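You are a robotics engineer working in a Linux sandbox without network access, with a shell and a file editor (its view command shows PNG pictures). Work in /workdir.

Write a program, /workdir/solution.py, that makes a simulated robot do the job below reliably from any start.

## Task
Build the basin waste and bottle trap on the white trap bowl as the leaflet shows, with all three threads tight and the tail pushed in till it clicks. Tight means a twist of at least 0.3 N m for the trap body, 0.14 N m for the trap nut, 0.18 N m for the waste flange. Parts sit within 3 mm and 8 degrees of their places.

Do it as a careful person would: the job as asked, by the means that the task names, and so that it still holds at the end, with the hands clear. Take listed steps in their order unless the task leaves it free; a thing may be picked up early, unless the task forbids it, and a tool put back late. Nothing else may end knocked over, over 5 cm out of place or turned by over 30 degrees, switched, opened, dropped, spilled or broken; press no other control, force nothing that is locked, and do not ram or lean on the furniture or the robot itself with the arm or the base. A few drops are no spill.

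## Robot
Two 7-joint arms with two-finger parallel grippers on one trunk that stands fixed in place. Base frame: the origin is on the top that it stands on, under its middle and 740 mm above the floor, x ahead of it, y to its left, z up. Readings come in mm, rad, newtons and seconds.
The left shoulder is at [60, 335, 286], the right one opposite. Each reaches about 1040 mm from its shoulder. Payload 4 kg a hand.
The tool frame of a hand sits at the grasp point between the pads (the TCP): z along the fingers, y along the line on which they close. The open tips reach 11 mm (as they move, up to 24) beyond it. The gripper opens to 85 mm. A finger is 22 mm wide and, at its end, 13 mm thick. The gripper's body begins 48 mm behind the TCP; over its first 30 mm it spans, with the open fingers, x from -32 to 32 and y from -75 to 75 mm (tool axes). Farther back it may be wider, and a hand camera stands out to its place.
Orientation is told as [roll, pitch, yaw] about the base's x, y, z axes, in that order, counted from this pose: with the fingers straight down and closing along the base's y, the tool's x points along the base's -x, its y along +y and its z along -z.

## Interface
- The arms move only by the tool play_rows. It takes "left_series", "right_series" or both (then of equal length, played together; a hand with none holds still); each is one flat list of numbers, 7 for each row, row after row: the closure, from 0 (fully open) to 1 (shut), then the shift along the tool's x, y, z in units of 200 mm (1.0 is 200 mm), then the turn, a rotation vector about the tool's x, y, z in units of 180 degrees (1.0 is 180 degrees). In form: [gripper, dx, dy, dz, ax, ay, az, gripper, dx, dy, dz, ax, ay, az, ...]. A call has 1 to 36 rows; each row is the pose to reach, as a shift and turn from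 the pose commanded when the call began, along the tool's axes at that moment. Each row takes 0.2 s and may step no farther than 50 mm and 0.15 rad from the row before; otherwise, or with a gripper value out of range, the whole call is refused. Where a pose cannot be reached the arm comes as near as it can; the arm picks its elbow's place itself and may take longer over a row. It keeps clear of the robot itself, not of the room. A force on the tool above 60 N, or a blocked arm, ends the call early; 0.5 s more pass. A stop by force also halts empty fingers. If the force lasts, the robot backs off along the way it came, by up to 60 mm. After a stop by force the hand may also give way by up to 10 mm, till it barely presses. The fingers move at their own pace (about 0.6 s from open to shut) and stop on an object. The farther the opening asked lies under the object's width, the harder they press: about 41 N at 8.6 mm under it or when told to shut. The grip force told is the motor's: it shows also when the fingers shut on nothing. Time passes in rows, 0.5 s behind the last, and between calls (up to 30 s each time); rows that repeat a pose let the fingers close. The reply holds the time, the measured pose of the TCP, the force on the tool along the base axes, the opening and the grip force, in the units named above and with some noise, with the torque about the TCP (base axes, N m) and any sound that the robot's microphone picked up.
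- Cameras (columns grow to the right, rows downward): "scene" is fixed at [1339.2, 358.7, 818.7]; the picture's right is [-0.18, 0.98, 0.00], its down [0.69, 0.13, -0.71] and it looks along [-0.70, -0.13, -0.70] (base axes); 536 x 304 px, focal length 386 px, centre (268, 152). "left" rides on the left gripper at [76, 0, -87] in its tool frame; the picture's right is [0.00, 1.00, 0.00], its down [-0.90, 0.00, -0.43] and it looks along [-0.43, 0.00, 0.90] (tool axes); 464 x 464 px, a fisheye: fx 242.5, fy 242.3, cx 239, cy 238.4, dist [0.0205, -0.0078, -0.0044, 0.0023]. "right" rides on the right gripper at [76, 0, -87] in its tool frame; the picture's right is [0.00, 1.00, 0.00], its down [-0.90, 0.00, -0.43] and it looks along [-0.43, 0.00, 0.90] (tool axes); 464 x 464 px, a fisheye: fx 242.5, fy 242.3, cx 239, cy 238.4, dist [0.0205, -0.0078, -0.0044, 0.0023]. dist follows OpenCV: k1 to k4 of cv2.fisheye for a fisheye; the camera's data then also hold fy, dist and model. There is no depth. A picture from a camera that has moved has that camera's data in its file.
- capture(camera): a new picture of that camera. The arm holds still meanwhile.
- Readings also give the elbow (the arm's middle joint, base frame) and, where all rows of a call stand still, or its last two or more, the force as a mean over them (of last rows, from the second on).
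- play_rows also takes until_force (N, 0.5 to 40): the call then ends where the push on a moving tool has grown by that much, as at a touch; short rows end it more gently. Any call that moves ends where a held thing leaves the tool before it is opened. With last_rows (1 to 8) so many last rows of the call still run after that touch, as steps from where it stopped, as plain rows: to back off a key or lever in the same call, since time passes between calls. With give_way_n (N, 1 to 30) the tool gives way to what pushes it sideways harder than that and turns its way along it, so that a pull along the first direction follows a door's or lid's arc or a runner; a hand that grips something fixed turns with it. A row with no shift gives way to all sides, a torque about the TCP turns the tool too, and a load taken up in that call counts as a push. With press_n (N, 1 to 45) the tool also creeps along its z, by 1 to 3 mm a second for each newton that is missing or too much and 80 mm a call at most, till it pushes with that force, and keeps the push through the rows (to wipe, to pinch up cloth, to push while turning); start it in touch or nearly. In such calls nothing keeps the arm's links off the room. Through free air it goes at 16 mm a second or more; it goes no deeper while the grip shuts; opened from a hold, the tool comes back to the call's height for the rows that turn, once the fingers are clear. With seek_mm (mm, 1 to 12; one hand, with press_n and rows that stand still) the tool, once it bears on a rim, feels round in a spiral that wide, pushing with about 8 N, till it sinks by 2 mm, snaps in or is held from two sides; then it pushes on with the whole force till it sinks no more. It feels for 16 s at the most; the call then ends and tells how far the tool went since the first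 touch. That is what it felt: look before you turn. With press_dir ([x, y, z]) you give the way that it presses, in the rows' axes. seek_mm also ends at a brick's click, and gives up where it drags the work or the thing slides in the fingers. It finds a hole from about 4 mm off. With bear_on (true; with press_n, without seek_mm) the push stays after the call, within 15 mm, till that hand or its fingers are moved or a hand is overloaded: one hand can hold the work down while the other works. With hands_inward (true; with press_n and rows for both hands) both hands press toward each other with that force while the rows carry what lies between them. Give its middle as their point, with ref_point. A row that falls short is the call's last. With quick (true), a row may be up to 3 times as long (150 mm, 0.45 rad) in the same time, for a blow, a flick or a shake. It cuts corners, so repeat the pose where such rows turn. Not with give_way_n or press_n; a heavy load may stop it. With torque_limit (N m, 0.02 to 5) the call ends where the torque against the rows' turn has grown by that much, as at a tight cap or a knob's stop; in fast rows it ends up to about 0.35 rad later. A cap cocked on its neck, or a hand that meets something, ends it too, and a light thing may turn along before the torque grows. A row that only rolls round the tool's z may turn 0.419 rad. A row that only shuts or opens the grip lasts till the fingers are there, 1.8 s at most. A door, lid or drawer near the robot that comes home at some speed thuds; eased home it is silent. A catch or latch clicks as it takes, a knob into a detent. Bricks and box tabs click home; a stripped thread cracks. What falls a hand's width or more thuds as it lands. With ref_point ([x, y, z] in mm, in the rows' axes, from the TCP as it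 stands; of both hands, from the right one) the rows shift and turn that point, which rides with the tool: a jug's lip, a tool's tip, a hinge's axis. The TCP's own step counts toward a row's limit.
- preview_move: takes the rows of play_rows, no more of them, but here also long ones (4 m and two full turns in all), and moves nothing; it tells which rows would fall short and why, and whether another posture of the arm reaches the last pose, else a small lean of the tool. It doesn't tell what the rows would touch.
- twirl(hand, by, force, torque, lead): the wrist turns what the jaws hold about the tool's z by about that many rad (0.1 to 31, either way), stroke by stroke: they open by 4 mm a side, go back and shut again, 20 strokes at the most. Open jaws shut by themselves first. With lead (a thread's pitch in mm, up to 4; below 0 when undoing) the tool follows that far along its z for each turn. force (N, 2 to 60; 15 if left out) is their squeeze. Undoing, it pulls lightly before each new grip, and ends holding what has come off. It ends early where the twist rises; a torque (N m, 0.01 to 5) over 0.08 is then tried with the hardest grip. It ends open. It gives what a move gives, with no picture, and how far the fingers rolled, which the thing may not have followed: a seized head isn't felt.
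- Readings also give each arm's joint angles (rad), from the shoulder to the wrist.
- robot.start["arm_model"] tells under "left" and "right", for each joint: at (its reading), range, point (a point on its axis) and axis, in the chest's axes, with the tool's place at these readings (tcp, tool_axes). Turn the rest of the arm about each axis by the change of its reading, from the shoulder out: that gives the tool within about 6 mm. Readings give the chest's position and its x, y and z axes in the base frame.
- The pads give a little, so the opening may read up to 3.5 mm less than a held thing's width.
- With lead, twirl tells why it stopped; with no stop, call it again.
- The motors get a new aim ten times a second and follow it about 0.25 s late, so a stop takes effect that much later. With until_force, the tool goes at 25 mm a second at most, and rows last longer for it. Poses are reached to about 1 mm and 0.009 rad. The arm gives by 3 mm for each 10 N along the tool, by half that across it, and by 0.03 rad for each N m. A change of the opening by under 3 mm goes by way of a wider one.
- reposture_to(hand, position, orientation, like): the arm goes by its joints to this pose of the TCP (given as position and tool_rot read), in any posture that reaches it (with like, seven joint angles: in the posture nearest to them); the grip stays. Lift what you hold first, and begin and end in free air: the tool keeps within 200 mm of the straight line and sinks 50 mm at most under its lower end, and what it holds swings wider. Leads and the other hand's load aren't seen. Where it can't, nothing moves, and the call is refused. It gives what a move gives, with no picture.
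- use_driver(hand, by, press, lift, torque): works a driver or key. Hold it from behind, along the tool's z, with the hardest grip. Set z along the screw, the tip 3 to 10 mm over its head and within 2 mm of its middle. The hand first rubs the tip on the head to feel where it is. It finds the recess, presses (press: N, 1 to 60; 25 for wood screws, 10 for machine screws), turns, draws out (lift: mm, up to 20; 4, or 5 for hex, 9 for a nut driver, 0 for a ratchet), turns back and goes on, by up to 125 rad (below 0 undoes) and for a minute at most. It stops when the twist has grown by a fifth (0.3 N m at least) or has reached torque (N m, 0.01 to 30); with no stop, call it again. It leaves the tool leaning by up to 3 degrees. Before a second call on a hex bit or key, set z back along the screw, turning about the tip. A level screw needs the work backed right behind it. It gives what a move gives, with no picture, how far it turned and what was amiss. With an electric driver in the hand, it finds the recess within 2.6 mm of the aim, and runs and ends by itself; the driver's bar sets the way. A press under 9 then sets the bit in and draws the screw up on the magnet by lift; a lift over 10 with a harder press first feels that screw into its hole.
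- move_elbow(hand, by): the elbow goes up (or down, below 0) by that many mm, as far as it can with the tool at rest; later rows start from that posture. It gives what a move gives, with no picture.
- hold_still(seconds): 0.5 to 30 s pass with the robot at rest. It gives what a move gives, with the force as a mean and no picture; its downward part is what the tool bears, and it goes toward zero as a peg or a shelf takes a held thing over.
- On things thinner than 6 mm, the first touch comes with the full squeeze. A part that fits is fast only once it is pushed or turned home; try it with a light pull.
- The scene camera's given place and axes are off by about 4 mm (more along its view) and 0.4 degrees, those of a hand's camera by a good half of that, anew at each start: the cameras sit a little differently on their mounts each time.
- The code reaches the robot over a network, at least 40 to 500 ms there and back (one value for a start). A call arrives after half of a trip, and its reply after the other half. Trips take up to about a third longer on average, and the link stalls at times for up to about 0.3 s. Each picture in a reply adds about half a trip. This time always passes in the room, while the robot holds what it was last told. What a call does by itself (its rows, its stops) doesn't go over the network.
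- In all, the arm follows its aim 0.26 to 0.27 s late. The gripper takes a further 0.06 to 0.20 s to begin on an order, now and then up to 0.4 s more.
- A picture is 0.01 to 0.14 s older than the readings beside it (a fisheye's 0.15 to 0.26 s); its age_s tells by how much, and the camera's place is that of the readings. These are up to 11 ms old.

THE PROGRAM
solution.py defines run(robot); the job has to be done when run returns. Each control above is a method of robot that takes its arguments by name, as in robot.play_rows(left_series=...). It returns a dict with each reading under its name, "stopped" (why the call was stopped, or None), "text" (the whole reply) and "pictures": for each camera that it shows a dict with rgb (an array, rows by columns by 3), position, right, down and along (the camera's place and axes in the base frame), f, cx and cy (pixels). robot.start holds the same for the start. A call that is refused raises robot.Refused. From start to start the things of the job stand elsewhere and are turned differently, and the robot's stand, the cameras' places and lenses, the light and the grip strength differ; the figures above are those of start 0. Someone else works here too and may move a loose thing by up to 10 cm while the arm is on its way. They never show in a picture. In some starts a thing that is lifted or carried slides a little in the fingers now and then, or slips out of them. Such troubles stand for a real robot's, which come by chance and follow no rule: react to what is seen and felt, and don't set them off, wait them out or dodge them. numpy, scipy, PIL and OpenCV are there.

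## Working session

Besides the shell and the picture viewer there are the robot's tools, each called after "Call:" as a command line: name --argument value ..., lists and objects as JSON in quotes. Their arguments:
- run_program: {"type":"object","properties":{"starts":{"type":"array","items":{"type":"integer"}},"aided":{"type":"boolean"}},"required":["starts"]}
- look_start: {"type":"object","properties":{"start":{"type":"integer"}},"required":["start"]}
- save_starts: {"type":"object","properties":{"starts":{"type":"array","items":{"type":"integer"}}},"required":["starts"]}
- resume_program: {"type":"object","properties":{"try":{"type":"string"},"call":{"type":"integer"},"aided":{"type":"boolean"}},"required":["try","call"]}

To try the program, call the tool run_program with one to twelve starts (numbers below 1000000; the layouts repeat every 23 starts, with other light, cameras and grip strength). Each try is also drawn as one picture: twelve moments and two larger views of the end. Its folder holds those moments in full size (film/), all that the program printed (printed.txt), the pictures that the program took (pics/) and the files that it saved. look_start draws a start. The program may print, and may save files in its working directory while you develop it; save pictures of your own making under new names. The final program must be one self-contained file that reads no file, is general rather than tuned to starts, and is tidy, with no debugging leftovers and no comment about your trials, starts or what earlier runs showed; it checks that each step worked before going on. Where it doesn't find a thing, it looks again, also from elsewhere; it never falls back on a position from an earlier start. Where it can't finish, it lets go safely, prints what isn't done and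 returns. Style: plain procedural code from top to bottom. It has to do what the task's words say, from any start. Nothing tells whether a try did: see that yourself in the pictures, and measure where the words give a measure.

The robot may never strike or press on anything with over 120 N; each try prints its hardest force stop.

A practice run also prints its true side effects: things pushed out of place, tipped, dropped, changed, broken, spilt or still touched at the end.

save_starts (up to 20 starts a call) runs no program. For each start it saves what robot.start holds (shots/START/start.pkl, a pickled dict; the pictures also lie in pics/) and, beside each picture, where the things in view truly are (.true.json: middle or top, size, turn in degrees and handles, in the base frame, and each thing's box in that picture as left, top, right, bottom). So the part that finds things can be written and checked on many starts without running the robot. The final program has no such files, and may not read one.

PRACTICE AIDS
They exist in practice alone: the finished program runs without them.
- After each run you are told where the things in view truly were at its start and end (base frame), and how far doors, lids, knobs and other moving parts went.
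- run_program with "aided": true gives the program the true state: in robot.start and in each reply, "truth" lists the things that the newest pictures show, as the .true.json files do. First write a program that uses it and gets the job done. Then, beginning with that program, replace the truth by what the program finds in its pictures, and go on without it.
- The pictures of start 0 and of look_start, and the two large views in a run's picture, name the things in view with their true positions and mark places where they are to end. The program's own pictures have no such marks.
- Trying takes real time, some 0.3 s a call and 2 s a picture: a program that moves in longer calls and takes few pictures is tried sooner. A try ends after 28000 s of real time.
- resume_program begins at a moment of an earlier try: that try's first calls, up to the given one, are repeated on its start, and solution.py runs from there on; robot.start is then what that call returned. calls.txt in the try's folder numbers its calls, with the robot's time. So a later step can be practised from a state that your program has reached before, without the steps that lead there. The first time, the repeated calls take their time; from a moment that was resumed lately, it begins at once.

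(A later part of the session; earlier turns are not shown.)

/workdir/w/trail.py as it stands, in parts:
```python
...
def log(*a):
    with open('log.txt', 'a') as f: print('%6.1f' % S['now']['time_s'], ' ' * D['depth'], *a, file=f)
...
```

```bash
cd /workdir && cat > w/lg.sh <<'EOF'
#!/bin/bash
# lg.sh run from to : compact log
sed -n "/$2/,/$3/p" /workdir/runs/$1/log.txt | grep -v -e 'look v' -e '^ *[0-9.]* *pick ' -e 'reposture_to' -e '^ *[0-9.]* *insert ' -e '^ *[0-9.]* *set_down' | sed -e 's/  */ /g' -e "s/play_rows //" -e "s/stopped in //" -e "s/(left hand)//" | uniq -f1 | cut -c1-${W:-200} | head -${N:-40}
EOF
chmod +x w/lg.sh; for s in 49 55 58; do echo == $s; w/lg.sh 019_start$s 'add bowl' 'add seal' | grep -v grasp; done; echo == 56;  w/lg.sh 019_start56 'add tube' CRASH | grep -v grasp
```

```text
== 49
 50.3 add bowl #32
 93.0 confirm bowl True m 1.08/1.08 [702.9 592.5 0.0] TRUE [703 592] z[0.0, 60.0] T0
 106.3 picked EMPTY
 117.4 confirm bowl False m 0.02/0.02 TRUE [708 536] z[0.0, 60.0] T0
 117.4 picked EMPTY
 117.4 hunt bowl 0 #55
 130.3 search True cpu 1 mount [-0.39 0.06 -1.76 -0.43 -0.05 -0.38] bowl [708.5 536.0 0.0]
 144.2 confirm bowl True m 0.96/0.90 [709.1 536.1 0.0] TRUE [708 536] z[0.0, 60.0] T0
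 159.5 picked held [0.6 -0.0 45.0] pitch 0.1 w 55.5 world [708.8 536.6 29.5]
 159.5 landing ('[408.6 31.9 45.0]', 'lean 0')
 173.2 slid False held [0.6 -0.0 45.0] pitch 0.1 w 55.5 world [408.6 31.7 24.3] TRUE [409 32] z[24.0, 84.0] T0 best m 0.86 first m 0.86 fit [408.9 32.6 25.1]
 178.0 > {'until_force': 4} left [408.5, 31.9, 45.4] F [0.1, 0.8, 0.2] Mz 0.01 0.01 w 55.5 j [-0. 0.6] row 15 : touch #90
 181.6 hold_bowl #93
 194.1 confirm bowl True m 0.98/0.99 [408.9 32.1 0.0] TRUE [409 32] z[0.0, 60.0] T0
 211.2 confirm bowl True m 0.88/0.88 [408.9 32.3 0.0] TRUE [409 32] z[0.0, 60.0] T0
 234.7 bowl [409.67 33.12 0.02] TRUE [409 33] z[0.0, 60.0] T0 right [413.7 26.8 28. ] 55.7
 234.7 add seal #120
== 55
 50.8 add bowl #33
 87.9 confirm bowl True m 1.04/0.98 [765.6 472.8 0.0] TRUE [767 472] z[0.0, 60.0] T0
 104.3 picked held [-2.9 -0.0 44.4] pitch 4.8 w 55.9 world [764.0 471.0 30.1]
 104.3 landing ('[408.2 31.7 44.5]', 'lean 5')
 116.9 slid False held [-2.9 -0.0 44.4] pitch 4.8 w 55.9 world [409.3 29.5 24.8] TRUE [410 29] z[25.0, 85.0] T0 best m 0.98 first m 0.98 fit [409.0 29.2 25.5]
 121.3 > {'until_force': 4} left [407.5, 31.9, 44.6] F [-0.5, 0.3, 0.1] Mz 0.01 0.01 w 55.9 j [0.1 0.2] row 14 : touch #59
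 124.9 hold_bowl #62
 136.2 confirm bowl True m 1.04/1.02 [408.0 30.9 0.0] TRUE [410 30] z[0.0, 60.0] T0
 150.9 confirm bowl False m 0.02/0.02 TRUE [378 86] z[0.0, 60.0] T0
 154.2 bowl None TRUE [378 86] z[0.0, 60.0] T0 right [466.9 -46.2 157.8] 85.2
 154.2 hunt bowl 0 #79
 168.5 search True cpu 1 mount [ 0.48 -0.75 -0.97 -0.32 0.08 -0.05] bowl [376.7 86.9 0.0]
 181.2 confirm bowl True m 1.05/1.01 [376.9 86.5 0.0] TRUE [378 86] z[0.0, 60.0] T0
 196.2 picked held [0.2 -0.0 46.2] pitch 0.1 w 56.3 world [377.4 86.2 29.2]
 196.2 landing ('[419.6 42.0 46.2]', 'lean 0')
 211.5 slid False held [0.2 -0.0 46.2] pitch 0.1 w 56.3 world [419.5 41.9 24.8] TRUE [419 42] z[25.0, 85.0] T0 best m 0.71 first m 0.71 fit [418.3 42.7 23.6]
 215.8 > {'until_force': 4} left [418.8, 41.3, 46.0] F [-0.5, 0.0, -0.2] Mz 0.0 -0.01 w 56.3 j [-0.1 1.7] row 16 : touch #116
 219.5 hold_bowl #119
 235.3 confirm bowl True m 1.04/1.03 [417.3 41.6 0.0] TRUE [419 41] z[0.0, 60.0] T0
 241.7 confirm bowl True m 0.97/0.97 [417.1 41.4 0.0] TRUE [419 41] z[0.0, 60.0] T0
 264.4 bowl [415.45 40.66 0.01] TRUE [417 40] z[0.0, 60.0] T0 right [419.7 36.6 25.7] 55.5
 264.4 add seal #147
== 58
 52.4 add bowl #33
 90.8 confirm bowl True m 1.11/1.08 [709.1 599.6 0.0] TRUE [708 600] z[0.0, 60.0] T0
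 108.8 picked EMPTY
 120.3 confirm bowl False m 0.01/0.01 TRUE [772 530] z[0.0, 60.0] T0
 120.3 picked EMPTY
 120.3 hunt bowl 0 #60
 134.3 search True cpu 1 mount [ 1.36 1.36 2.91 -0.11 0.07 -0.22] bowl [772.8 529.8 0.0]
 148.7 confirm bowl True m 1.00/1.01 [772.9 529.5 0.0] TRUE [772 530] z[0.0, 60.0] T0
 165.7 picked held [-5.5 -0.0 43.9] pitch 9.8 w 56.0 world [773.1 529.4 30.0]
 165.7 landing ('[407.3 32.5 44.2]', 'lean 10')
 179.1 slid False held [-5.5 -0.0 43.9] pitch 9.8 w 56.0 world [409.8 30.5 26.2] TRUE [410 31] z[26.0, 86.0] T0 best m 0.93 first m 0.93 fit [410.1 30.0 26.1]
 183.9 > {'until_force': 4} left [406.5, 31.3, 44.3] F [0.0, -0.5, 1.0] Mz 0.03 0.02 w 56.0 j [0.2 0.3] row 16 : touch #95
 187.6 hold_bowl #98
 200.2 confirm bowl True m 1.00/0.99 [408.5 29.4 0.0] TRUE [408 30] z[0.0, 60.0] T0
 216.9 confirm bowl True m 0.93/0.93 [408.6 28.9 0.0] TRUE [408 30] z[0.0, 60.0] T0
 241.0 bowl [408.55 29.48 0.01] TRUE [408 30] z[0.0, 60.0] T0 right [412.7 24.2 25.3] 55.5
 241.0 add seal #125
== 56
 264.8 add tube #148
 276.8 confirm tube True m 1.04/1.13 [408.0 317.1 24.0] TRUE [408 316] z[24.0, 114.0] T0
 287.6 picked held [0.1 -0.0 91.6] pitch -0.2 w 28.1 world [408.4 317.1 54.7]
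 294.8 slid False held [0.1 -0.0 91.6] pitch -0.2 w 28.1 world [408.3 31.1 82.3] TRUE [408 31] z[82.0, 173.0] T0 best m 0.87 first m 0.87 fit [407.2 32.1 83.1]
 309.0 lowered True held [0.1 -0.0 91.6] pitch -0.2 w 28.1 world [409.5 30.9 4.0] 
 320.2 check tube SEATED [408.7 31.8 4.0] first m 0.82 [409.5 31.7 3.9] best m 0.82 [409.5 31.7 3.9] TRUE [409 31] z[4.0, 94.0] T0
 320.2 add body #185
 330.9 confirm body True m 0.88/0.84 [528.6 402.5 14.0] TRUE [529 402] z[14.0, 92.0] T0
 346.2 picked held [-0.2 0.0 86.2] pitch 0.1 w 43.4 world [529.1 403.7 45.0]
 350.5 > {} left [416.3, 60.0, 202.6] F [-2.4, -2.3, -0.7] Mz -0.03 0.0 w 0.1 j [ 0.7 -1.7] heard: thud|row 18 : the held thing left the tool; the commanded pose is now the measured one #204
 350.5 GO FAILED [408.9 31.5 202.0] at [416.3 60.0 202.6]
 351.3 hunt body 0 #205
 360.6 CRASH Traceback (most recent call last):
```

View /workdir/runs/019_start56/film.png

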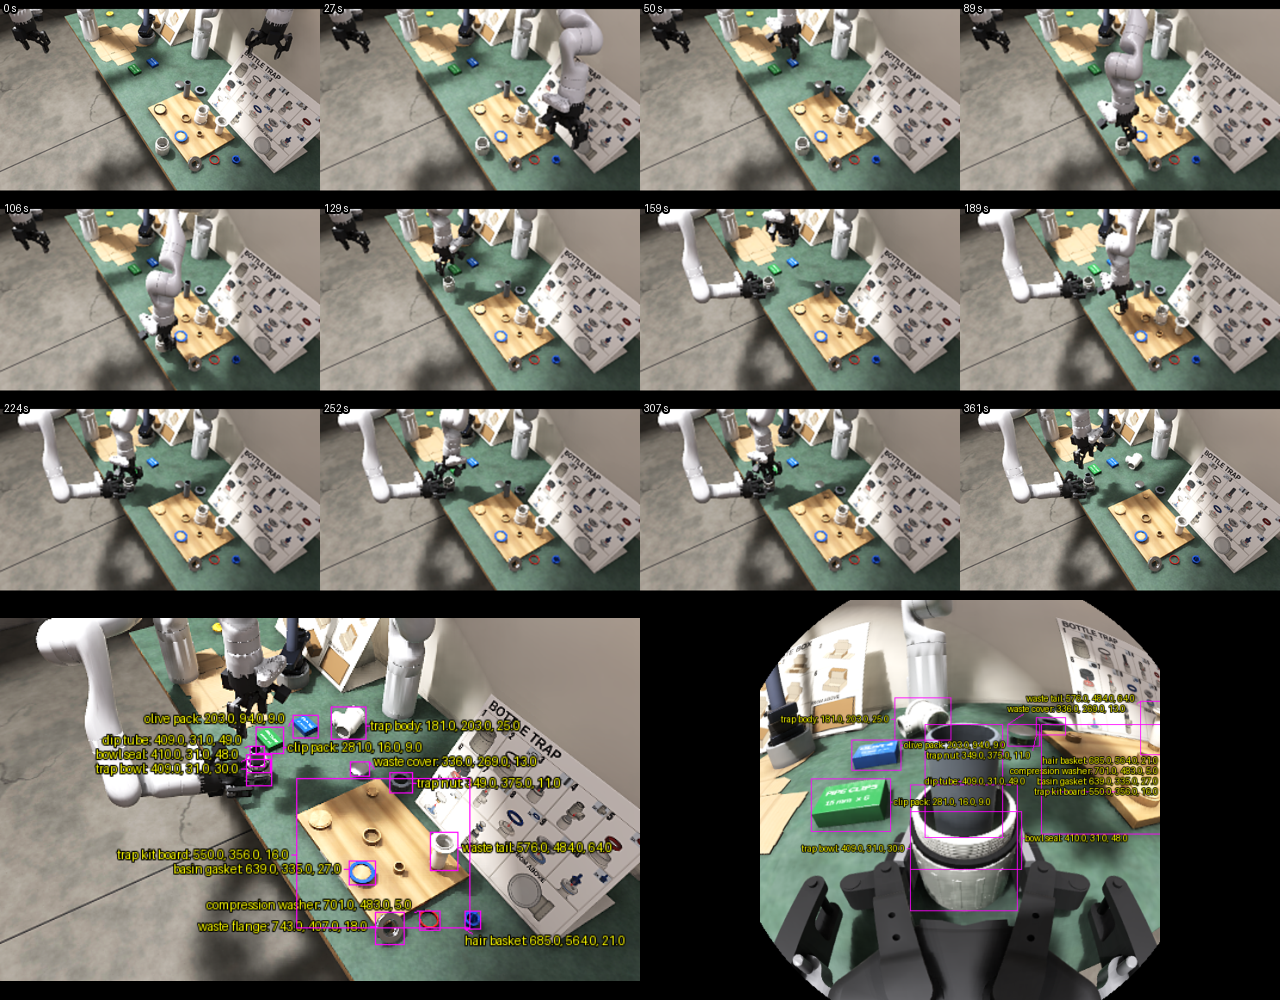

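```bash
cd /workdir && cat runs/019_start56/printed.txt | head -5 | cut -c1-200; ls runs/019_start56/ runs/019_start56/film | head -70 | tr '\n' ' '; for s in 47 49 55 58; do echo == $s; N=30 W=170 w/lg.sh 019_start$s 'add tube' CRASH | grep -v -e grasp -e picked -e confirm; done
```

```text
CRASH ] = []; return f(*a, **k)
                                             ~^^^^^^^^^
  File "solution.py", line 1359, in check_stack
    found.append((merit(shape, foot, axes, views, others) * (1 if seated else 0.8), seated, foot, axes))
                  ~~~~~^^^^^^^^^^^^^^^^^^^^^^^^^^^^^^^^^^
runs/019_start56/: calls.txt film film.png log.txt pics printed.txt solution.py table.pkl v000.pkl v001.pkl v002.pkl v003.pkl v004.pkl v005.pkl v006.pkl v007.pkl v008.pkl v009.pkl v010.pkl v011.pkl v012.pkl v013.pkl v014.pkl v015.pkl v016.pkl v017.pkl v018.pkl v019.pkl v020.pkl v021.pkl v022.pkl v023.pkl v024.pkl v025.pkl v026.pkl v027.pkl v028.pkl v029.pkl v030.pkl v031.pkl v032.pkl v033.pkl v034.pkl v035.pkl v036.pkl  runs/019_start56/film: 00_0s.png 01_27s.png 02_50s.png 03_89s.png 04_106s.png 05_129s.png 06_159s.png 07_189s.png 08_224s.png 09_252s.png 10_307s.png 11_361s.png == 47
 284.7 add tube #137
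 321.3 slid False held [-0.2 -0.0 91.7] pitch -0.1 w 27.9 world [407.4 29.6 82.2] TRUE [409 29] z[82.0, 173.0] T1 best m 0.82 first m 0.82 fit [407.3 27.5 83.1] T1.0@57
 336.7 lowered True held [-0.2 -0.0 91.7] pitch -0.1 w 27.9 world [407.5 30.6 3.9] 
 349.4 check tube SEATED [407.7 29.5 4.0] first m 0.82 [407.4 29.5 4.4] best m 0.82 [407.4 29.5 4.4] TRUE [409 30] z[4.0, 94.0] T0
 349.4 add body #177
 383.7 landing ('[652.9 438.1 100.4]', 'lean 5')
 393.6 slid False held [-5.8 0.0 86.2] pitch 4.5 w 43.2 world [655.5 437.0 38.7] TRUE [656 437] z[38.0, 117.0] T1 best m 0.94 first m 0.94 fit [655.3 435.4 40.1] T1.3@70
 398.7 > {'until_force': 4} left [653.6, 438.2, 101.1] F [-0.6, -0.1, 0.8] Mz 0.02 0.01 w 43.2 j [0.2 0.5] row 15 : touch #202
 436.2 slid False held [0.7 0.0 86.5] pitch -0.2 w 43.6 world [408.8 30.0 116.0] TRUE [408 32] z[116.0, 195.0] T1 best m 0.99 first m 0.99 fit [408.4 30.9 116.9]
 448.5 > {'until_force': 5} left [408.4, 28.7, 142.8] F [0.2, 0.3, -0.3] Mz 0.07 -0.08 w 43.6 j [ 0.5 -1.8] row 25 : touch #230
 450.4 lowered True held [0.7 0.0 86.5] pitch -0.2 w 43.6 world [408.4 29.0 56.3] 
 517.7 > twirl {'hand': 'left', 'by': 25, 'force': 14, 'lead': np.float64(2.0), 'torque': 0.27} left [409.5, 30.7, 138.5] F [0.8, 0.7, 0.6] Mz 0.01 0.01 w 64.9 j [-1. 2.7
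 542.4 > twirl {'hand': 'left', 'by': 25, 'force': 14, 'lead': np.float64(2.0), 'torque': 0.27} left [409.0, 31.0, 139.2] F [-1.0, -0.2, -0.2] Mz -0.03 0.01 w 65.5 j [-0.
 544.0 > {} left [408.7, 30.8, 139.3] F [0.3, 0.6, -0.1] Mz -0.11 0.11 w 43.6 j [-0.2 0.1] #235
 545.4 > {} left [408.7, 30.8, 139.3] F [0.7, 0.0, 0.1] Mz 0.3 -0.34 w 43.6 j [-0.2 0.1] #236
 546.7 > {} left [408.8, 30.8, 139.3] F [-0.4, 0.1, -0.7] Mz 0.28 -0.23 w 43.6 j [-0.2 0.1] #237
 548.1 > {} left [408.6, 31.5, 139.3] F [0.9, -0.6, 0.7] Mz 0.24 -0.23 w 43.6 j [-0.2 0.1] #238
 549.4 > {} left [408.7, 31.5, 139.3] F [0.3, -1.3, 0.0] Mz 0.54 -0.5 w 43.6 j [-0.2 0.1] #239
== 49
 292.7 add tube #161
 327.5 slid False held [-1.2 0.0 91.8] pitch 0.4 w 28.2 world [411.7 34.0 82.1] TRUE [411 34] z[82.0, 172.0] T0 best m 0.78 first m 0.78 fit [411.1 34.3 82.4]
 340.9 > {'until_force': 5} left [409.9, 33.1, 96.0] F [-0.2, 0.1, 1.6] Mz -0.02 0.0 w 28.2 j [ 0.3 -0.3] row 34 : touch #190
 342.7 lowered True held [-1.2 0.0 91.8] pitch 0.4 w 28.2 world [409.3 33.1 4.2] 
 353.8 check tube SEATED [409.6 33.4 4.0] first m 0.83 [410.5 33.8 4.8] best m 0.83 [410.5 33.8 4.8] TRUE [409 33] z[4.0, 94.0] T0
 353.8 add body #201
 387.5 slid False held [0.9 0.0 86.1] pitch -0.6 w 43.9 world [409.7 33.8 115.1] TRUE [410 34] z[115.0, 193.0] T0 best m 0.92 first m 0.92 fit [411.1 34.3 116.0]
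 399.6 > {'until_force': 5} left [409.3, 33.0, 142.2] F [-0.5, -0.3, 0.1] Mz -0.05 0.02 w 43.9 j [ 0.7 -1.7] row 25 : touch #229
 401.3 lowered True held [0.9 0.0 86.1] pitch -0.6 w 43.9 world [409.2 32.8 56.1] 
 469.0 > twirl {'hand': 'left', 'by': 25, 'force': 14, 'lead': np.float64(2.0), 'torque': 0.27} left [409.5, 34.3, 137.6] F [-0.6, 0.0, 0.0] Mz -0.01 0.01 w 65.1 j [-1. 2
 493.4 > twirl {'hand': 'left', 'by': 25, 'force': 14, 'lead': np.float64(2.0), 'torque': 0.27} left [408.6, 33.2, 137.7] F [-0.5, -0.3, 0.0] Mz 0.0 0.01 w 66.5 j [-0.2 -
 495.2 > {} left [408.7, 33.1, 137.8] F [-0.4, -0.1, 0.0] Mz -0.22 0.26 w 43.9 j [-0.2 -0. ] #234
 496.5 > {} left [408.8, 33.1, 137.8] F [-0.1, 0.8, 1.6] Mz -0.11 0.14 w 43.9 j [-0.2 -0. ] #235
 497.7 > {} left [408.9, 33.2, 137.8] F [-0.3, 0.4, 0.3] Mz 0.17 -0.12 w 43.9 j [-0.2 -0. ] #236
 499.0 > {} left [408.9, 33.2, 137.8] F [0.0, 0.1, 1.1] Mz 0.49 -0.47 w 43.9 j [-0.2 -0. ] #237
 499.0 screwed True
 514.2 CRASH Traceback (most recent call last):
== 55
 401.7 add tube #225
 433.6 slid False held [-0.1 -0.0 91.6] pitch 0.4 w 27.9 world [413.1 42.2 82.7] TRUE [413 42] z[83.0, 173.0] T1 best m 0.79 first m 0.78 fit [413.2 41.3 83.2] T1.0@118
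 446.0 > {'until_force': 5} left [415.0, 40.1, 95.8] F [1.1, 0.2, 0.7] Mz -0.01 0.05 w 27.9 j [ 0.4 -0.2] row 33 : touch #254
 447.6 lowered True held [-0.1 -0.0 91.6] pitch 0.4 w 27.9 world [416.3 40.3 4.2] 
 457.9 check tube SEATED [415.1 39.9 4.0] first m 0.82 [415.4 40.0 4.7] best m 0.82 [415.4 40.0 4.7] TRUE [416 39] z[4.0, 94.0] T0
 457.9 add body #265
 490.3 slid False held [-0.1 -0.0 86.3] pitch -0.2 w 43.6 world [414.0 42.1 117.3] TRUE [415 42] z[117.0, 196.0] T0 best m 0.93 first m 0.93 fit [412.6 43.1 118.9] T1.0@-
 501.6 > {'until_force': 5} left [416.9, 39.9, 142.1] F [1.3, -0.5, -0.2] Mz -0.04 0.09 w 43.6 j [ 0.9 -1.5] row 25 : touch #290
 503.2 lowered True held [-0.1 -0.0 86.3] pitch -0.2 w 43.6 world [417.0 39.4 55.8] 
 571.3 > twirl {'hand': 'left', 'by': 25, 'force': 14, 'lead': np.float64(2.0), 'torque': 0.27} left [416.8, 40.0, 136.7] F [0.1, 0.5, 0.9] Mz 0.04 -0.02 w 64.7 j [-1. 2.
 595.4 > twirl {'hand': 'left', 'by': 25, 'force': 14, 'lead': np.float64(2.0), 'torque': 0.27} left [416.3, 40.3, 136.8] F [0.2, 0.0, 0.4] Mz 0.03 0.03 w 64.7 j [-0.2 0.
 597.1 > {} left [416.4, 40.3, 136.9] F [-0.2, 0.4, 0.6] Mz 0.1 -0.04 w 43.7 j [-0.2 0. ] #295
 599.1 > {} left [416.4, 40.4, 137.0] F [-0.6, -0.1, -1.1] Mz -0.07 0.09 w 43.7 j [-0.2 0. ] #296
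 600.3 > {} left [416.7, 39.8, 137.0] F [0.6, 1.0, -0.4] Mz 0.49 -0.47 w 43.7 j [-0.2 0. ] #297
 600.3 screwed True
 615.3 CRASH Traceback (most recent call last):
== 58
 306.8 add tube #172
 341.2 slid False held [-0.8 -0.0 92.2] pitch 0.2 w 28.2 world [408.5 29.8 79.8] TRUE [408 30] z[80.0, 170.0] T1 best m 0.90 first m 0.90 fit [409.5 29.6 81.1]
 354.9 > {'until_force': 5} left [409.1, 29.4, 95.9] F [-0.4, -0.5, 0.5] Mz 0.01 -0.05 w 28.2 j [ 0.4 -0.2] row 34 : touch #201
 356.7 lowered True held [-0.8 -0.0 92.2] pitch 0.2 w 28.2 world [408.7 29.9 3.8] 
 368.7 check tube SEATED [410.1 29.6 4.0] first m 0.96 [410.3 29.6 5.0] best m 0.96 [410.3 29.6 5.0] TRUE [409 31] z[4.0, 94.0] T0
 368.7 add body #212
 403.7 slid False held [0.0 -0.0 87.2] pitch 0.1 w 43.8 world [407.6 28.8 116.2] TRUE [408 29] z[113.0, 192.0] T0 best m 0.88 first m 0.83 fit [408.8 28.6 109.5] T1.3@-10
 416.0 > {'until_force': 5} left [409.4, 29.4, 146.1] F [-0.2, 0.4, 0.2] Mz 0.0 0.01 w 43.8 j [ 0.9 -1.6] row 24 : touch #241
 434.1 > {'press_n': 10, 'seek_mm': 3} left [408.0, 30.3, 146.1] F [2.9, -1.8, 6.4] Mz 0.06 0.0 w 43.8 j [ 0.8 -1.6] the left tool went since the first touch: [-1.8, 0.7,
 435.1 lowered False held [0.0 -0.0 87.2] pitch 0.1 w 43.8 world [408.8 30.6 58.9] 
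 443.5 slid False held [0.0 -0.0 87.2] pitch 0.1 w 43.8 world [407.7 28.2 115.4] TRUE [407 28] z[112.0, 191.0] T0 best m 0.81 first m 0.79 fit [408.8 27.8 106.2] T1.7@-11
 455.2 > {'until_force': 5} left [409.2, 29.8, 146.1] F [-0.5, 0.2, 0.1] Mz 0.05 -0.05 w 43.8 j [ 0.8 -1.6] row 24 : touch #257
 473.5 > {'press_n': 10, 'seek_mm': 3} left [409.2, 31.1, 146.2] F [-3.2, -2.6, 10.6] Mz 0.05 -0.03 w 43.8 j [ 0.8 -1.6] the left tool went since the first touch: [-0.1, 
 474.4 lowered False held [0.0 -0.0 87.2] pitch 0.1 w 43.8 world [409.4 31.1 58.9] 
 482.0 slid True held [-2.4 0.0 90.1] pitch 1.3 w 43.8 world [407.9 26.7 113.5] T1.0@86 TRUE [408 28] z[112.0, 193.0] T2 best m 0.86 first m 0.86 fit [409.3 26.5 113.5] T
 488.6 slid False held [-2.4 0.0 90.1] pitch 1.3 w 43.8 world [409.1 28.7 115.5] TRUE [409 29] z[116.0, 194.0] T0 best m 0.78 first m 0.78 fit [410.6 28.3 116.0] T1.0@178
 500.3 > {'until_force': 5} left [408.3, 30.2, 146.0] F [-0.6, 0.6, 0.4] Mz -0.03 0.03 w 43.8 j [ 0.8 -1.7] row 25 : touch #277
 502.1 lowered True held [-2.4 0.0 90.1] pitch 1.3 w 43.8 world [408.4 30.1 55.9] 
 571.2 > twirl {'hand': 'left', 'by': 25, 'force': 14, 'lead': np.float64(2.0), 'torque': 0.27} left [409.4, 26.6, 143.4] F [0.7, 0.1, -0.5] Mz 0.0 0.04 w 64.6 j [-1. 2.7
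 595.6 > twirl {'hand': 'left', 'by': 25, 'force': 14, 'lead': np.float64(2.0), 'torque': 0.27} left [410.2, 28.0, 143.9] F [0.1, -0.4, -0.4] Mz -0.01 0.01 w 64.6 j [-0.2
 597.4 > {} left [410.0, 28.1, 144.0] F [-0.3, 0.7, 0.7] Mz 0.1 -0.12 w 43.4 j [-0.2 0. ] #282
 598.7 > {} left [410.1, 28.1, 144.0] F [0.3, 0.2, 0.4] Mz 0.39 -0.41 w 43.4 j [-0.2 0. ] #283
```

```bash
cd /workdir; ls w; wc -l w/*.py | tail -40; cat w/build.sh
```

```text
a.png
aid.py
aid0.py
aid0t.py
b.png
build.sh
bundle.py
cal.pkl
dev.py
dv.py
kin.py
last.sh
leaf0.png
leaf1.png
leaf2.png
leaf3.png
leaf4.png
leaf5.png
leaf6.png
lg.sh
lib0.py
lib1.py
main.py
motion.py
ov.py
ov.txt
ov0.png
ov1.png
ov2.png
ov2.py
ov3.png
plan.py
rect.py
search.py
shapes.py
show.py
t1.py
t10.py
t11.py
t12.py
t13.py
t14.py
t15.py
t16.py
t17.py
t18.py
t19.py
t2.py
t20.py
t21.py
t22.py
t23.py
t3.py
t4.py
t5.py
t6.py
t7.py
t8.py
t9.py
trail.py
vision.py
vision_old.py
x1.py
    21 w/kin.py
    40 w/lib0.py
    77 w/lib1.py
   389 w/main.py
   179 w/motion.py
    15 w/ov.py
    12 w/ov2.py
   222 w/plan.py
    24 w/rect.py
   293 w/search.py
    53 w/shapes.py
    18 w/show.py
    11 w/t1.py
     4 w/t10.py
    20 w/t11.py
    11 w/t12.py
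    11 w/t13.py
    13 w/t14.py
    17 w/t15.py
     8 w/t16.py
    17 w/t17.py
    16 w/t18.py
    24 w/t19.py
    18 w/t2.py
    10 w/t20.py
     8 w/t21.py
     9 w/t22.py
     7 w/t23.py
    10 w/t3.py
    12 w/t4.py
    13 w/t5.py
    17 w/t6.py
    16 w/t7.py
     8 w/t8.py
    42 w/t9.py
    87 w/trail.py
   302 w/vision.py
   169 w/vision_old.py
    26 w/x1.py
  2499 total
#!/bin/bash
cd /workdir/w
if [ "$1" = final ]; then cat motion.py shapes.py vision.py search.py plan.py main.py > ../solution.py
else cat motion.py shapes.py vision.py search.py plan.py main.py trail.py $1 > ../solution.py; fi
python3 -m py_compile ../solution.py && wc -l ../solution.py
```

```bash
cd /workdir; cat w/motion.py w/shapes.py
```

```text
from functools import lru_cache
from itertools import product

import numpy as np
import cv2
from scipy.ndimage import maximum_filter1d
from scipy.spatial import cKDTree
from scipy.spatial.transform import Rotation

UP = np.array([0.0, 0.0, 1.0])
TOOL_DOWN = np.diag([-1.0, 1.0, -1.0])
SHOULDER = np.array([60.0, 335.0, 286.0])
S = {}


def unit(v):
    v = np.asarray(v, float)
    return v / (np.linalg.norm(v) + 1e-12)


def turn(vector):
    return Rotation.from_rotvec(vector).as_matrix()


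def turn_of(matrix):
    return Rotation.from_matrix(matrix).as_rotvec()


def heading(angle):
    return np.array([np.cos(angle), np.sin(angle), 0.0])


def swing(a, b):
    """The shortest turn that takes direction a to direction b."""
    c = np.cross(a, b)
    return turn(unit(c) * np.arctan2(np.linalg.norm(c), np.dot(a, b)))


def tool(yaw, back=UP):
    """Tool axes for a yaw, with the wrist in direction `back` from the fingers."""
    return swing(UP, unit(back)) @ turn(UP * yaw) @ TOOL_DOWN


def yaw_of(axes):
    level = swing(-axes[:, 2], UP) @ axes
    return np.arctan2(-level[1, 0], -level[0, 0])


def wrap(angle):
    return (angle + np.pi) % (2 * np.pi) - np.pi


def tip_reach(width):
    return np.interp(width, [0, 18, 30, 43, 56, 68, 85], [24.2, 24.1, 23.6, 22.1, 19.9, 16.8, 10.8])


def call(name, **arguments):
    reply = getattr(S["robot"], name)(**arguments)
    S["now"].update(reply)
    S["heard"] += "".join(line for line in reply["text"].splitlines() if line.startswith("heard"))
    return reply


def pose(hand="left"):
    now = S["now"]
    axes = Rotation.from_euler("xyz", now[hand + "_tool_rot"]).as_matrix() @ TOOL_DOWN
    return np.array(now[hand + "_position"], float), axes


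def forward(hand, joints):
    model = S["model"][hand]
    rot, shift, axes, points = np.eye(3), S["chest"], [], []
    for axis, point, angle in zip(model["axis"], model["point"], joints - model["at"]):
        axes.append(rot @ axis)
        points.append(rot @ point + shift)
        step = cv2.Rodrigues(unit(axis) * angle)[0]
        shift = rot @ (point - step @ point) + shift
        rot = rot @ step
    place = rot @ model["tcp"] + shift
    jacobian = np.vstack([np.cross(axes, place - np.array(points)).T / 300, np.array(axes).T])
    return place, rot @ np.array(model["tool_axes"]).T, jacobian


def inverse(hand, place, axes, seed):
    joints = np.array(seed, float)
    limits = np.array(S["model"][hand]["range"]) + [0.12, -0.12]
    limits[3] += [0.2, 0.1]
    for _ in range(40):
        p, r, jacobian = forward(hand, joints)
        error = np.r_[(place - p) / 300, turn_of(axes @ r.T)]
        size = np.linalg.norm(error)
        if size < 2e-3:
            return joints
        step = jacobian.T @ np.linalg.solve(jacobian @ jacobian.T + 2e-3 * np.eye(6), error * min(1, 0.4 / size))
        joints = np.clip(joints + step, limits[:, 0], limits[:, 1])
    return None


def azimuth_of(place):
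    return np.arctan2(place[1] - SHOULDER[1], place[0] - SHOULDER[0])


def roll_for(place, axes):
    """About where the left wrist's last joint stands at this pose."""
    return wrap(np.pi + azimuth_of(place) - yaw_of(axes))


def left_posture(place, axes):
    seed = [-azimuth_of(place), 0.7, 0, 1.3, 0, 1.0, np.clip(roll_for(place, axes), -2.7, 2.7)]
    return inverse("left", place, axes, seed)


def reposture(hand, place, axes, like):
    angles = Rotation.from_matrix(axes @ TOOL_DOWN).as_euler("xyz")
    return call("reposture_to", hand=hand, position=np.array(place, float).tolist(), orientation=angles.tolist(),
                like=np.array(like, float).tolist())


def play(hand, path, **options):
    start, axes = pose(hand)
    rows = []
    for place, rot in path:
        rows += [S["closure"][hand], *(axes.T @ (place - start) / 200), *(turn_of(axes.T @ rot) / np.pi)]
    return call("play_rows", **{hand + "_series": [float(v) for v in rows]}, **options)


def line_to(goal, goal_axes, hand, pace):
    """Poses on the straight way to a goal; the left wrist rolls on the side that its joint allows."""
    place, axes = pose(hand)
    yaw, spin = yaw_of(axes), wrap(yaw_of(goal_axes) - yaw_of(axes))
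    if hand == "left" and abs(spin) > 0.3:
        allowed = S["now"]["left_joint angles"][6] - roll_for(goal, goal_axes) + azimuth_of(goal) - azimuth_of(place)
        spin += 2 * np.pi * round((allowed - spin) / (2 * np.pi))
    lean = np.linalg.norm(goal_axes[:, 2] - axes[:, 2]) * 1.15
    count = int(np.ceil(max(np.linalg.norm(goal - place) / pace, (abs(spin) + lean) / 0.135, 1)))
    return [(place + k * (goal - place), tool(yaw + k * spin, -(1 - k) * axes[:, 2] - k * goal_axes[:, 2]))
            for k in np.arange(1, count + 1) / count]


def follow(path, hand="left", **options):
    """Play a path in as few calls as may be. Tells whether it ran to its end."""
    while path:
        axes = pose(hand)[1]
        count = 1
        while count < min(36, len(path)) and np.linalg.norm(turn_of(axes.T @ path[count][1])) < 2.95:
            count += 1
        if play(hand, path[:count], **options)["stopped"]:
            return False
        if len(path) > count and np.linalg.norm(pose(hand)[0] - path[count - 1][0]) > 8:
            return False
        path = path[count:]
    return True


def move(place, axes=None, hand="left", pace=40.0, **options):
    axes = pose(hand)[1] if axes is None else axes
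    return follow(line_to(np.array(place, float), axes, hand, pace), hand, **options)


def settle(place, axes, hand="left", within=0.3):
    for _ in range(4):
        p, r = pose(hand)
        if np.linalg.norm(p - place) < within and np.linalg.norm(turn_of(r.T @ axes)) < 0.006:
            return
        move(place, axes, hand)


def shift(vector, hand="left", pace=40.0, **options):
    return move(pose(hand)[0] + vector, None, hand, pace, **options)


def jaws(width, hand="left"):
    S["closure"][hand] = float(np.clip(1 - width / 85.3, 0, 1))
    rest(hand)
    return S["now"][hand + "_width"]


def rest(hand="left"):
    play(hand, [pose(hand)])

# Sections of the parts as (radius, height above the foot) corners, in mm.
PROFILE = {
    "bowl": [(0, 0), (27.8, 0), (28, 45.5), (24.2, 45.5), (24.4, 59.6), (21.1, 59.8), (21, 4), (0, 4)],
    "seal": [(24.2, 1), (28, 0.6), (28, 2.9), (24, 2.9)],
    "tube": [(12, 0), (14.2, 0), (14.2, 89.6), (12, 89.8)],
    "body": [(24.7, 0), (28.3, 0), (28.7, 13.2), (25.9, 13.4), (26.1, 59.1), (22, 61.9), (22.2, 77.6), (17.4, 77.5),
             (17.7, 54), (14.2, 54), (14.8, 46), (21, 44), (21.2, 14), (24.1, 14)],
    "outlet": [(13, 18), (16.5, 18), (16.5, 39.6), (18.3, 39.6), (18.4, 50.2), (13.2, 50)],
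    "washer": [(16.3, 1), (17.2, 1.2), (19.3, 8.1), (16.2, 8.3)],
    "nut": [(23.2, 0), (26.2, 0), (26.1, 20.2), (16.8, 20), (17, 18.2), (22.5, 17)],
    "tail": [(13.4, 0), (15.8, 0), (16.4, 63), (26.2, 71.2), (27, 76), (18.7, 75.7), (18, 81.2), (16.1, 80),
             (16.6, 68), (13, 67.5)],
    "gasket": [(19, 0.3), (25.6, 0.8), (26.8, 4.7), (19.7, 4.5)],
    "flange": [(13.6, 0), (16, 0), (16, 11), (28, 11.8), (28.8, 17.2), (15.8, 17.2), (15.9, 15), (13.6, 14)],
    "basket": [(0, 0), (12.1, 0), (12.3, 17), (15.2, 17), (15.4, 18.7), (10.6, 18.8), (10.6, 2), (4.6, 2), (4, 42),
               (0, 42)],
    "cover": [(4.5, 0), (7.4, 0), (7.4, 15), (22.7, 15.2), (23.8, 21), (0, 26), (0, 15), (4.5, 15)],
}
PROFILE["barrel"] = PROFILE["body"]
OUTLET_HEIGHT = 34.0
BOARD = np.array([165.0, 117.5, 14.0])
PEGS = [(-120.2, -77.8, 26.5, 24), (-128.7, 72.1, 14, 24), (48.1, -77.8, 25, 24), (108.9, 72.1, 16, 24),
        (-20.5, -6.4, 19, 28), (60.8, -5.7, 11, 31)]
LEAFLET = np.array([210.0, 193.0, 265.0])


# The parts in the leaflet's order. support: the share of its outline that pictures show as edges. tilts: how it may
# lie, in degrees. grips: (height on its axis, depth behind the finger tips, width). on: the part that centres it.
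# rest and seat: the height of its foot when set on and when home. thread: (pitch, twist needed, twist aimed at).
PARTS = {
    "bowl": dict(support=0.7, tilts=(15, 90, 180), grips=[(35, 10, 55.7), (22, 10, 55.7)], seat=0),
    "seal": dict(support=0.7, tilts=(15, 30), peg=0, grips=[(2.5, 2.2, 55.6)], on="bowl", rest=46.5, seat=46),
    "tube": dict(support=0.65, tilts=(90,), peg=1, grips=[(78, 10, 28.6)], on="bowl", rest=4, seat=4),
    "body": dict(support=0.5, tilts=(16, 92, 180), grips=[(70, 6, 43.2), (74, 5, 43.2), (50, 8, 51.5), (7, 5, 56.5)],
                 on="bowl", rest=56, seat=50, thread=(2.0, 0.3, 0.42)),
    "washer": dict(support=0.6, tilts=(15, 30, 45), grips=[(7, 4.5, 38.7)], on="body", rest=125.5, seat=125),
    "nut": dict(support=0.68, tilts=(17, 34, 90, 180), grips=[(12, 6, 52.3)], on="body", rest=123, seat=117,
                thread=(2.0, 0.14, 0.22)),
    "tail": dict(support=0.55, tilts=(82, 180), peg=3, grips=[(73.5, 4.5, 52.3), (45, 8, 32)], on="nut", rest=98,
                 seat=98),
    "gasket": dict(support=0.7, tilts=(15, 30), peg=2, grips=[(2.8, 2.5, 53)], on="tail", rest=174, seat=174),
    "flange": dict(support=0.6, tilts=(20, 40, 160, 180), grips=[(14.5, 4.5, 58.5)], on="tail", rest=172.6, seat=168,
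                   thread=(1.5, 0.18, 0.28)),
    "basket": dict(support=0.62, tilts=(20, 82, 110, 145), grips=[(35, 7, 8.8), (8, 5, 24.4)], on="flange", rest=166,
                   seat=166),
    "cover": dict(support=0.65, tilts=(22, 44, 160, 180), grips=[(18.5, 4.5, 47)], on="basket", rest=193, seat=193),
}

# Hand poses (x, y, z, yaw in degrees, outward lean) whose views together cover the left arm's part of the table.
LOOKOUTS = [(430, 340, 250, 135, 0), (600, 440, 250, 135, 0), (730, 540, 230, 135, 0.35), (760, 540, 230, 215, 0.45),
            (640, 380, 230, 225, 0.1), (640, 260, 230, 300, 0), (460, 230, 230, 225, 0), (420, 70, 230, 225, 0),
            (380, 130, 230, 135, 0)]
```

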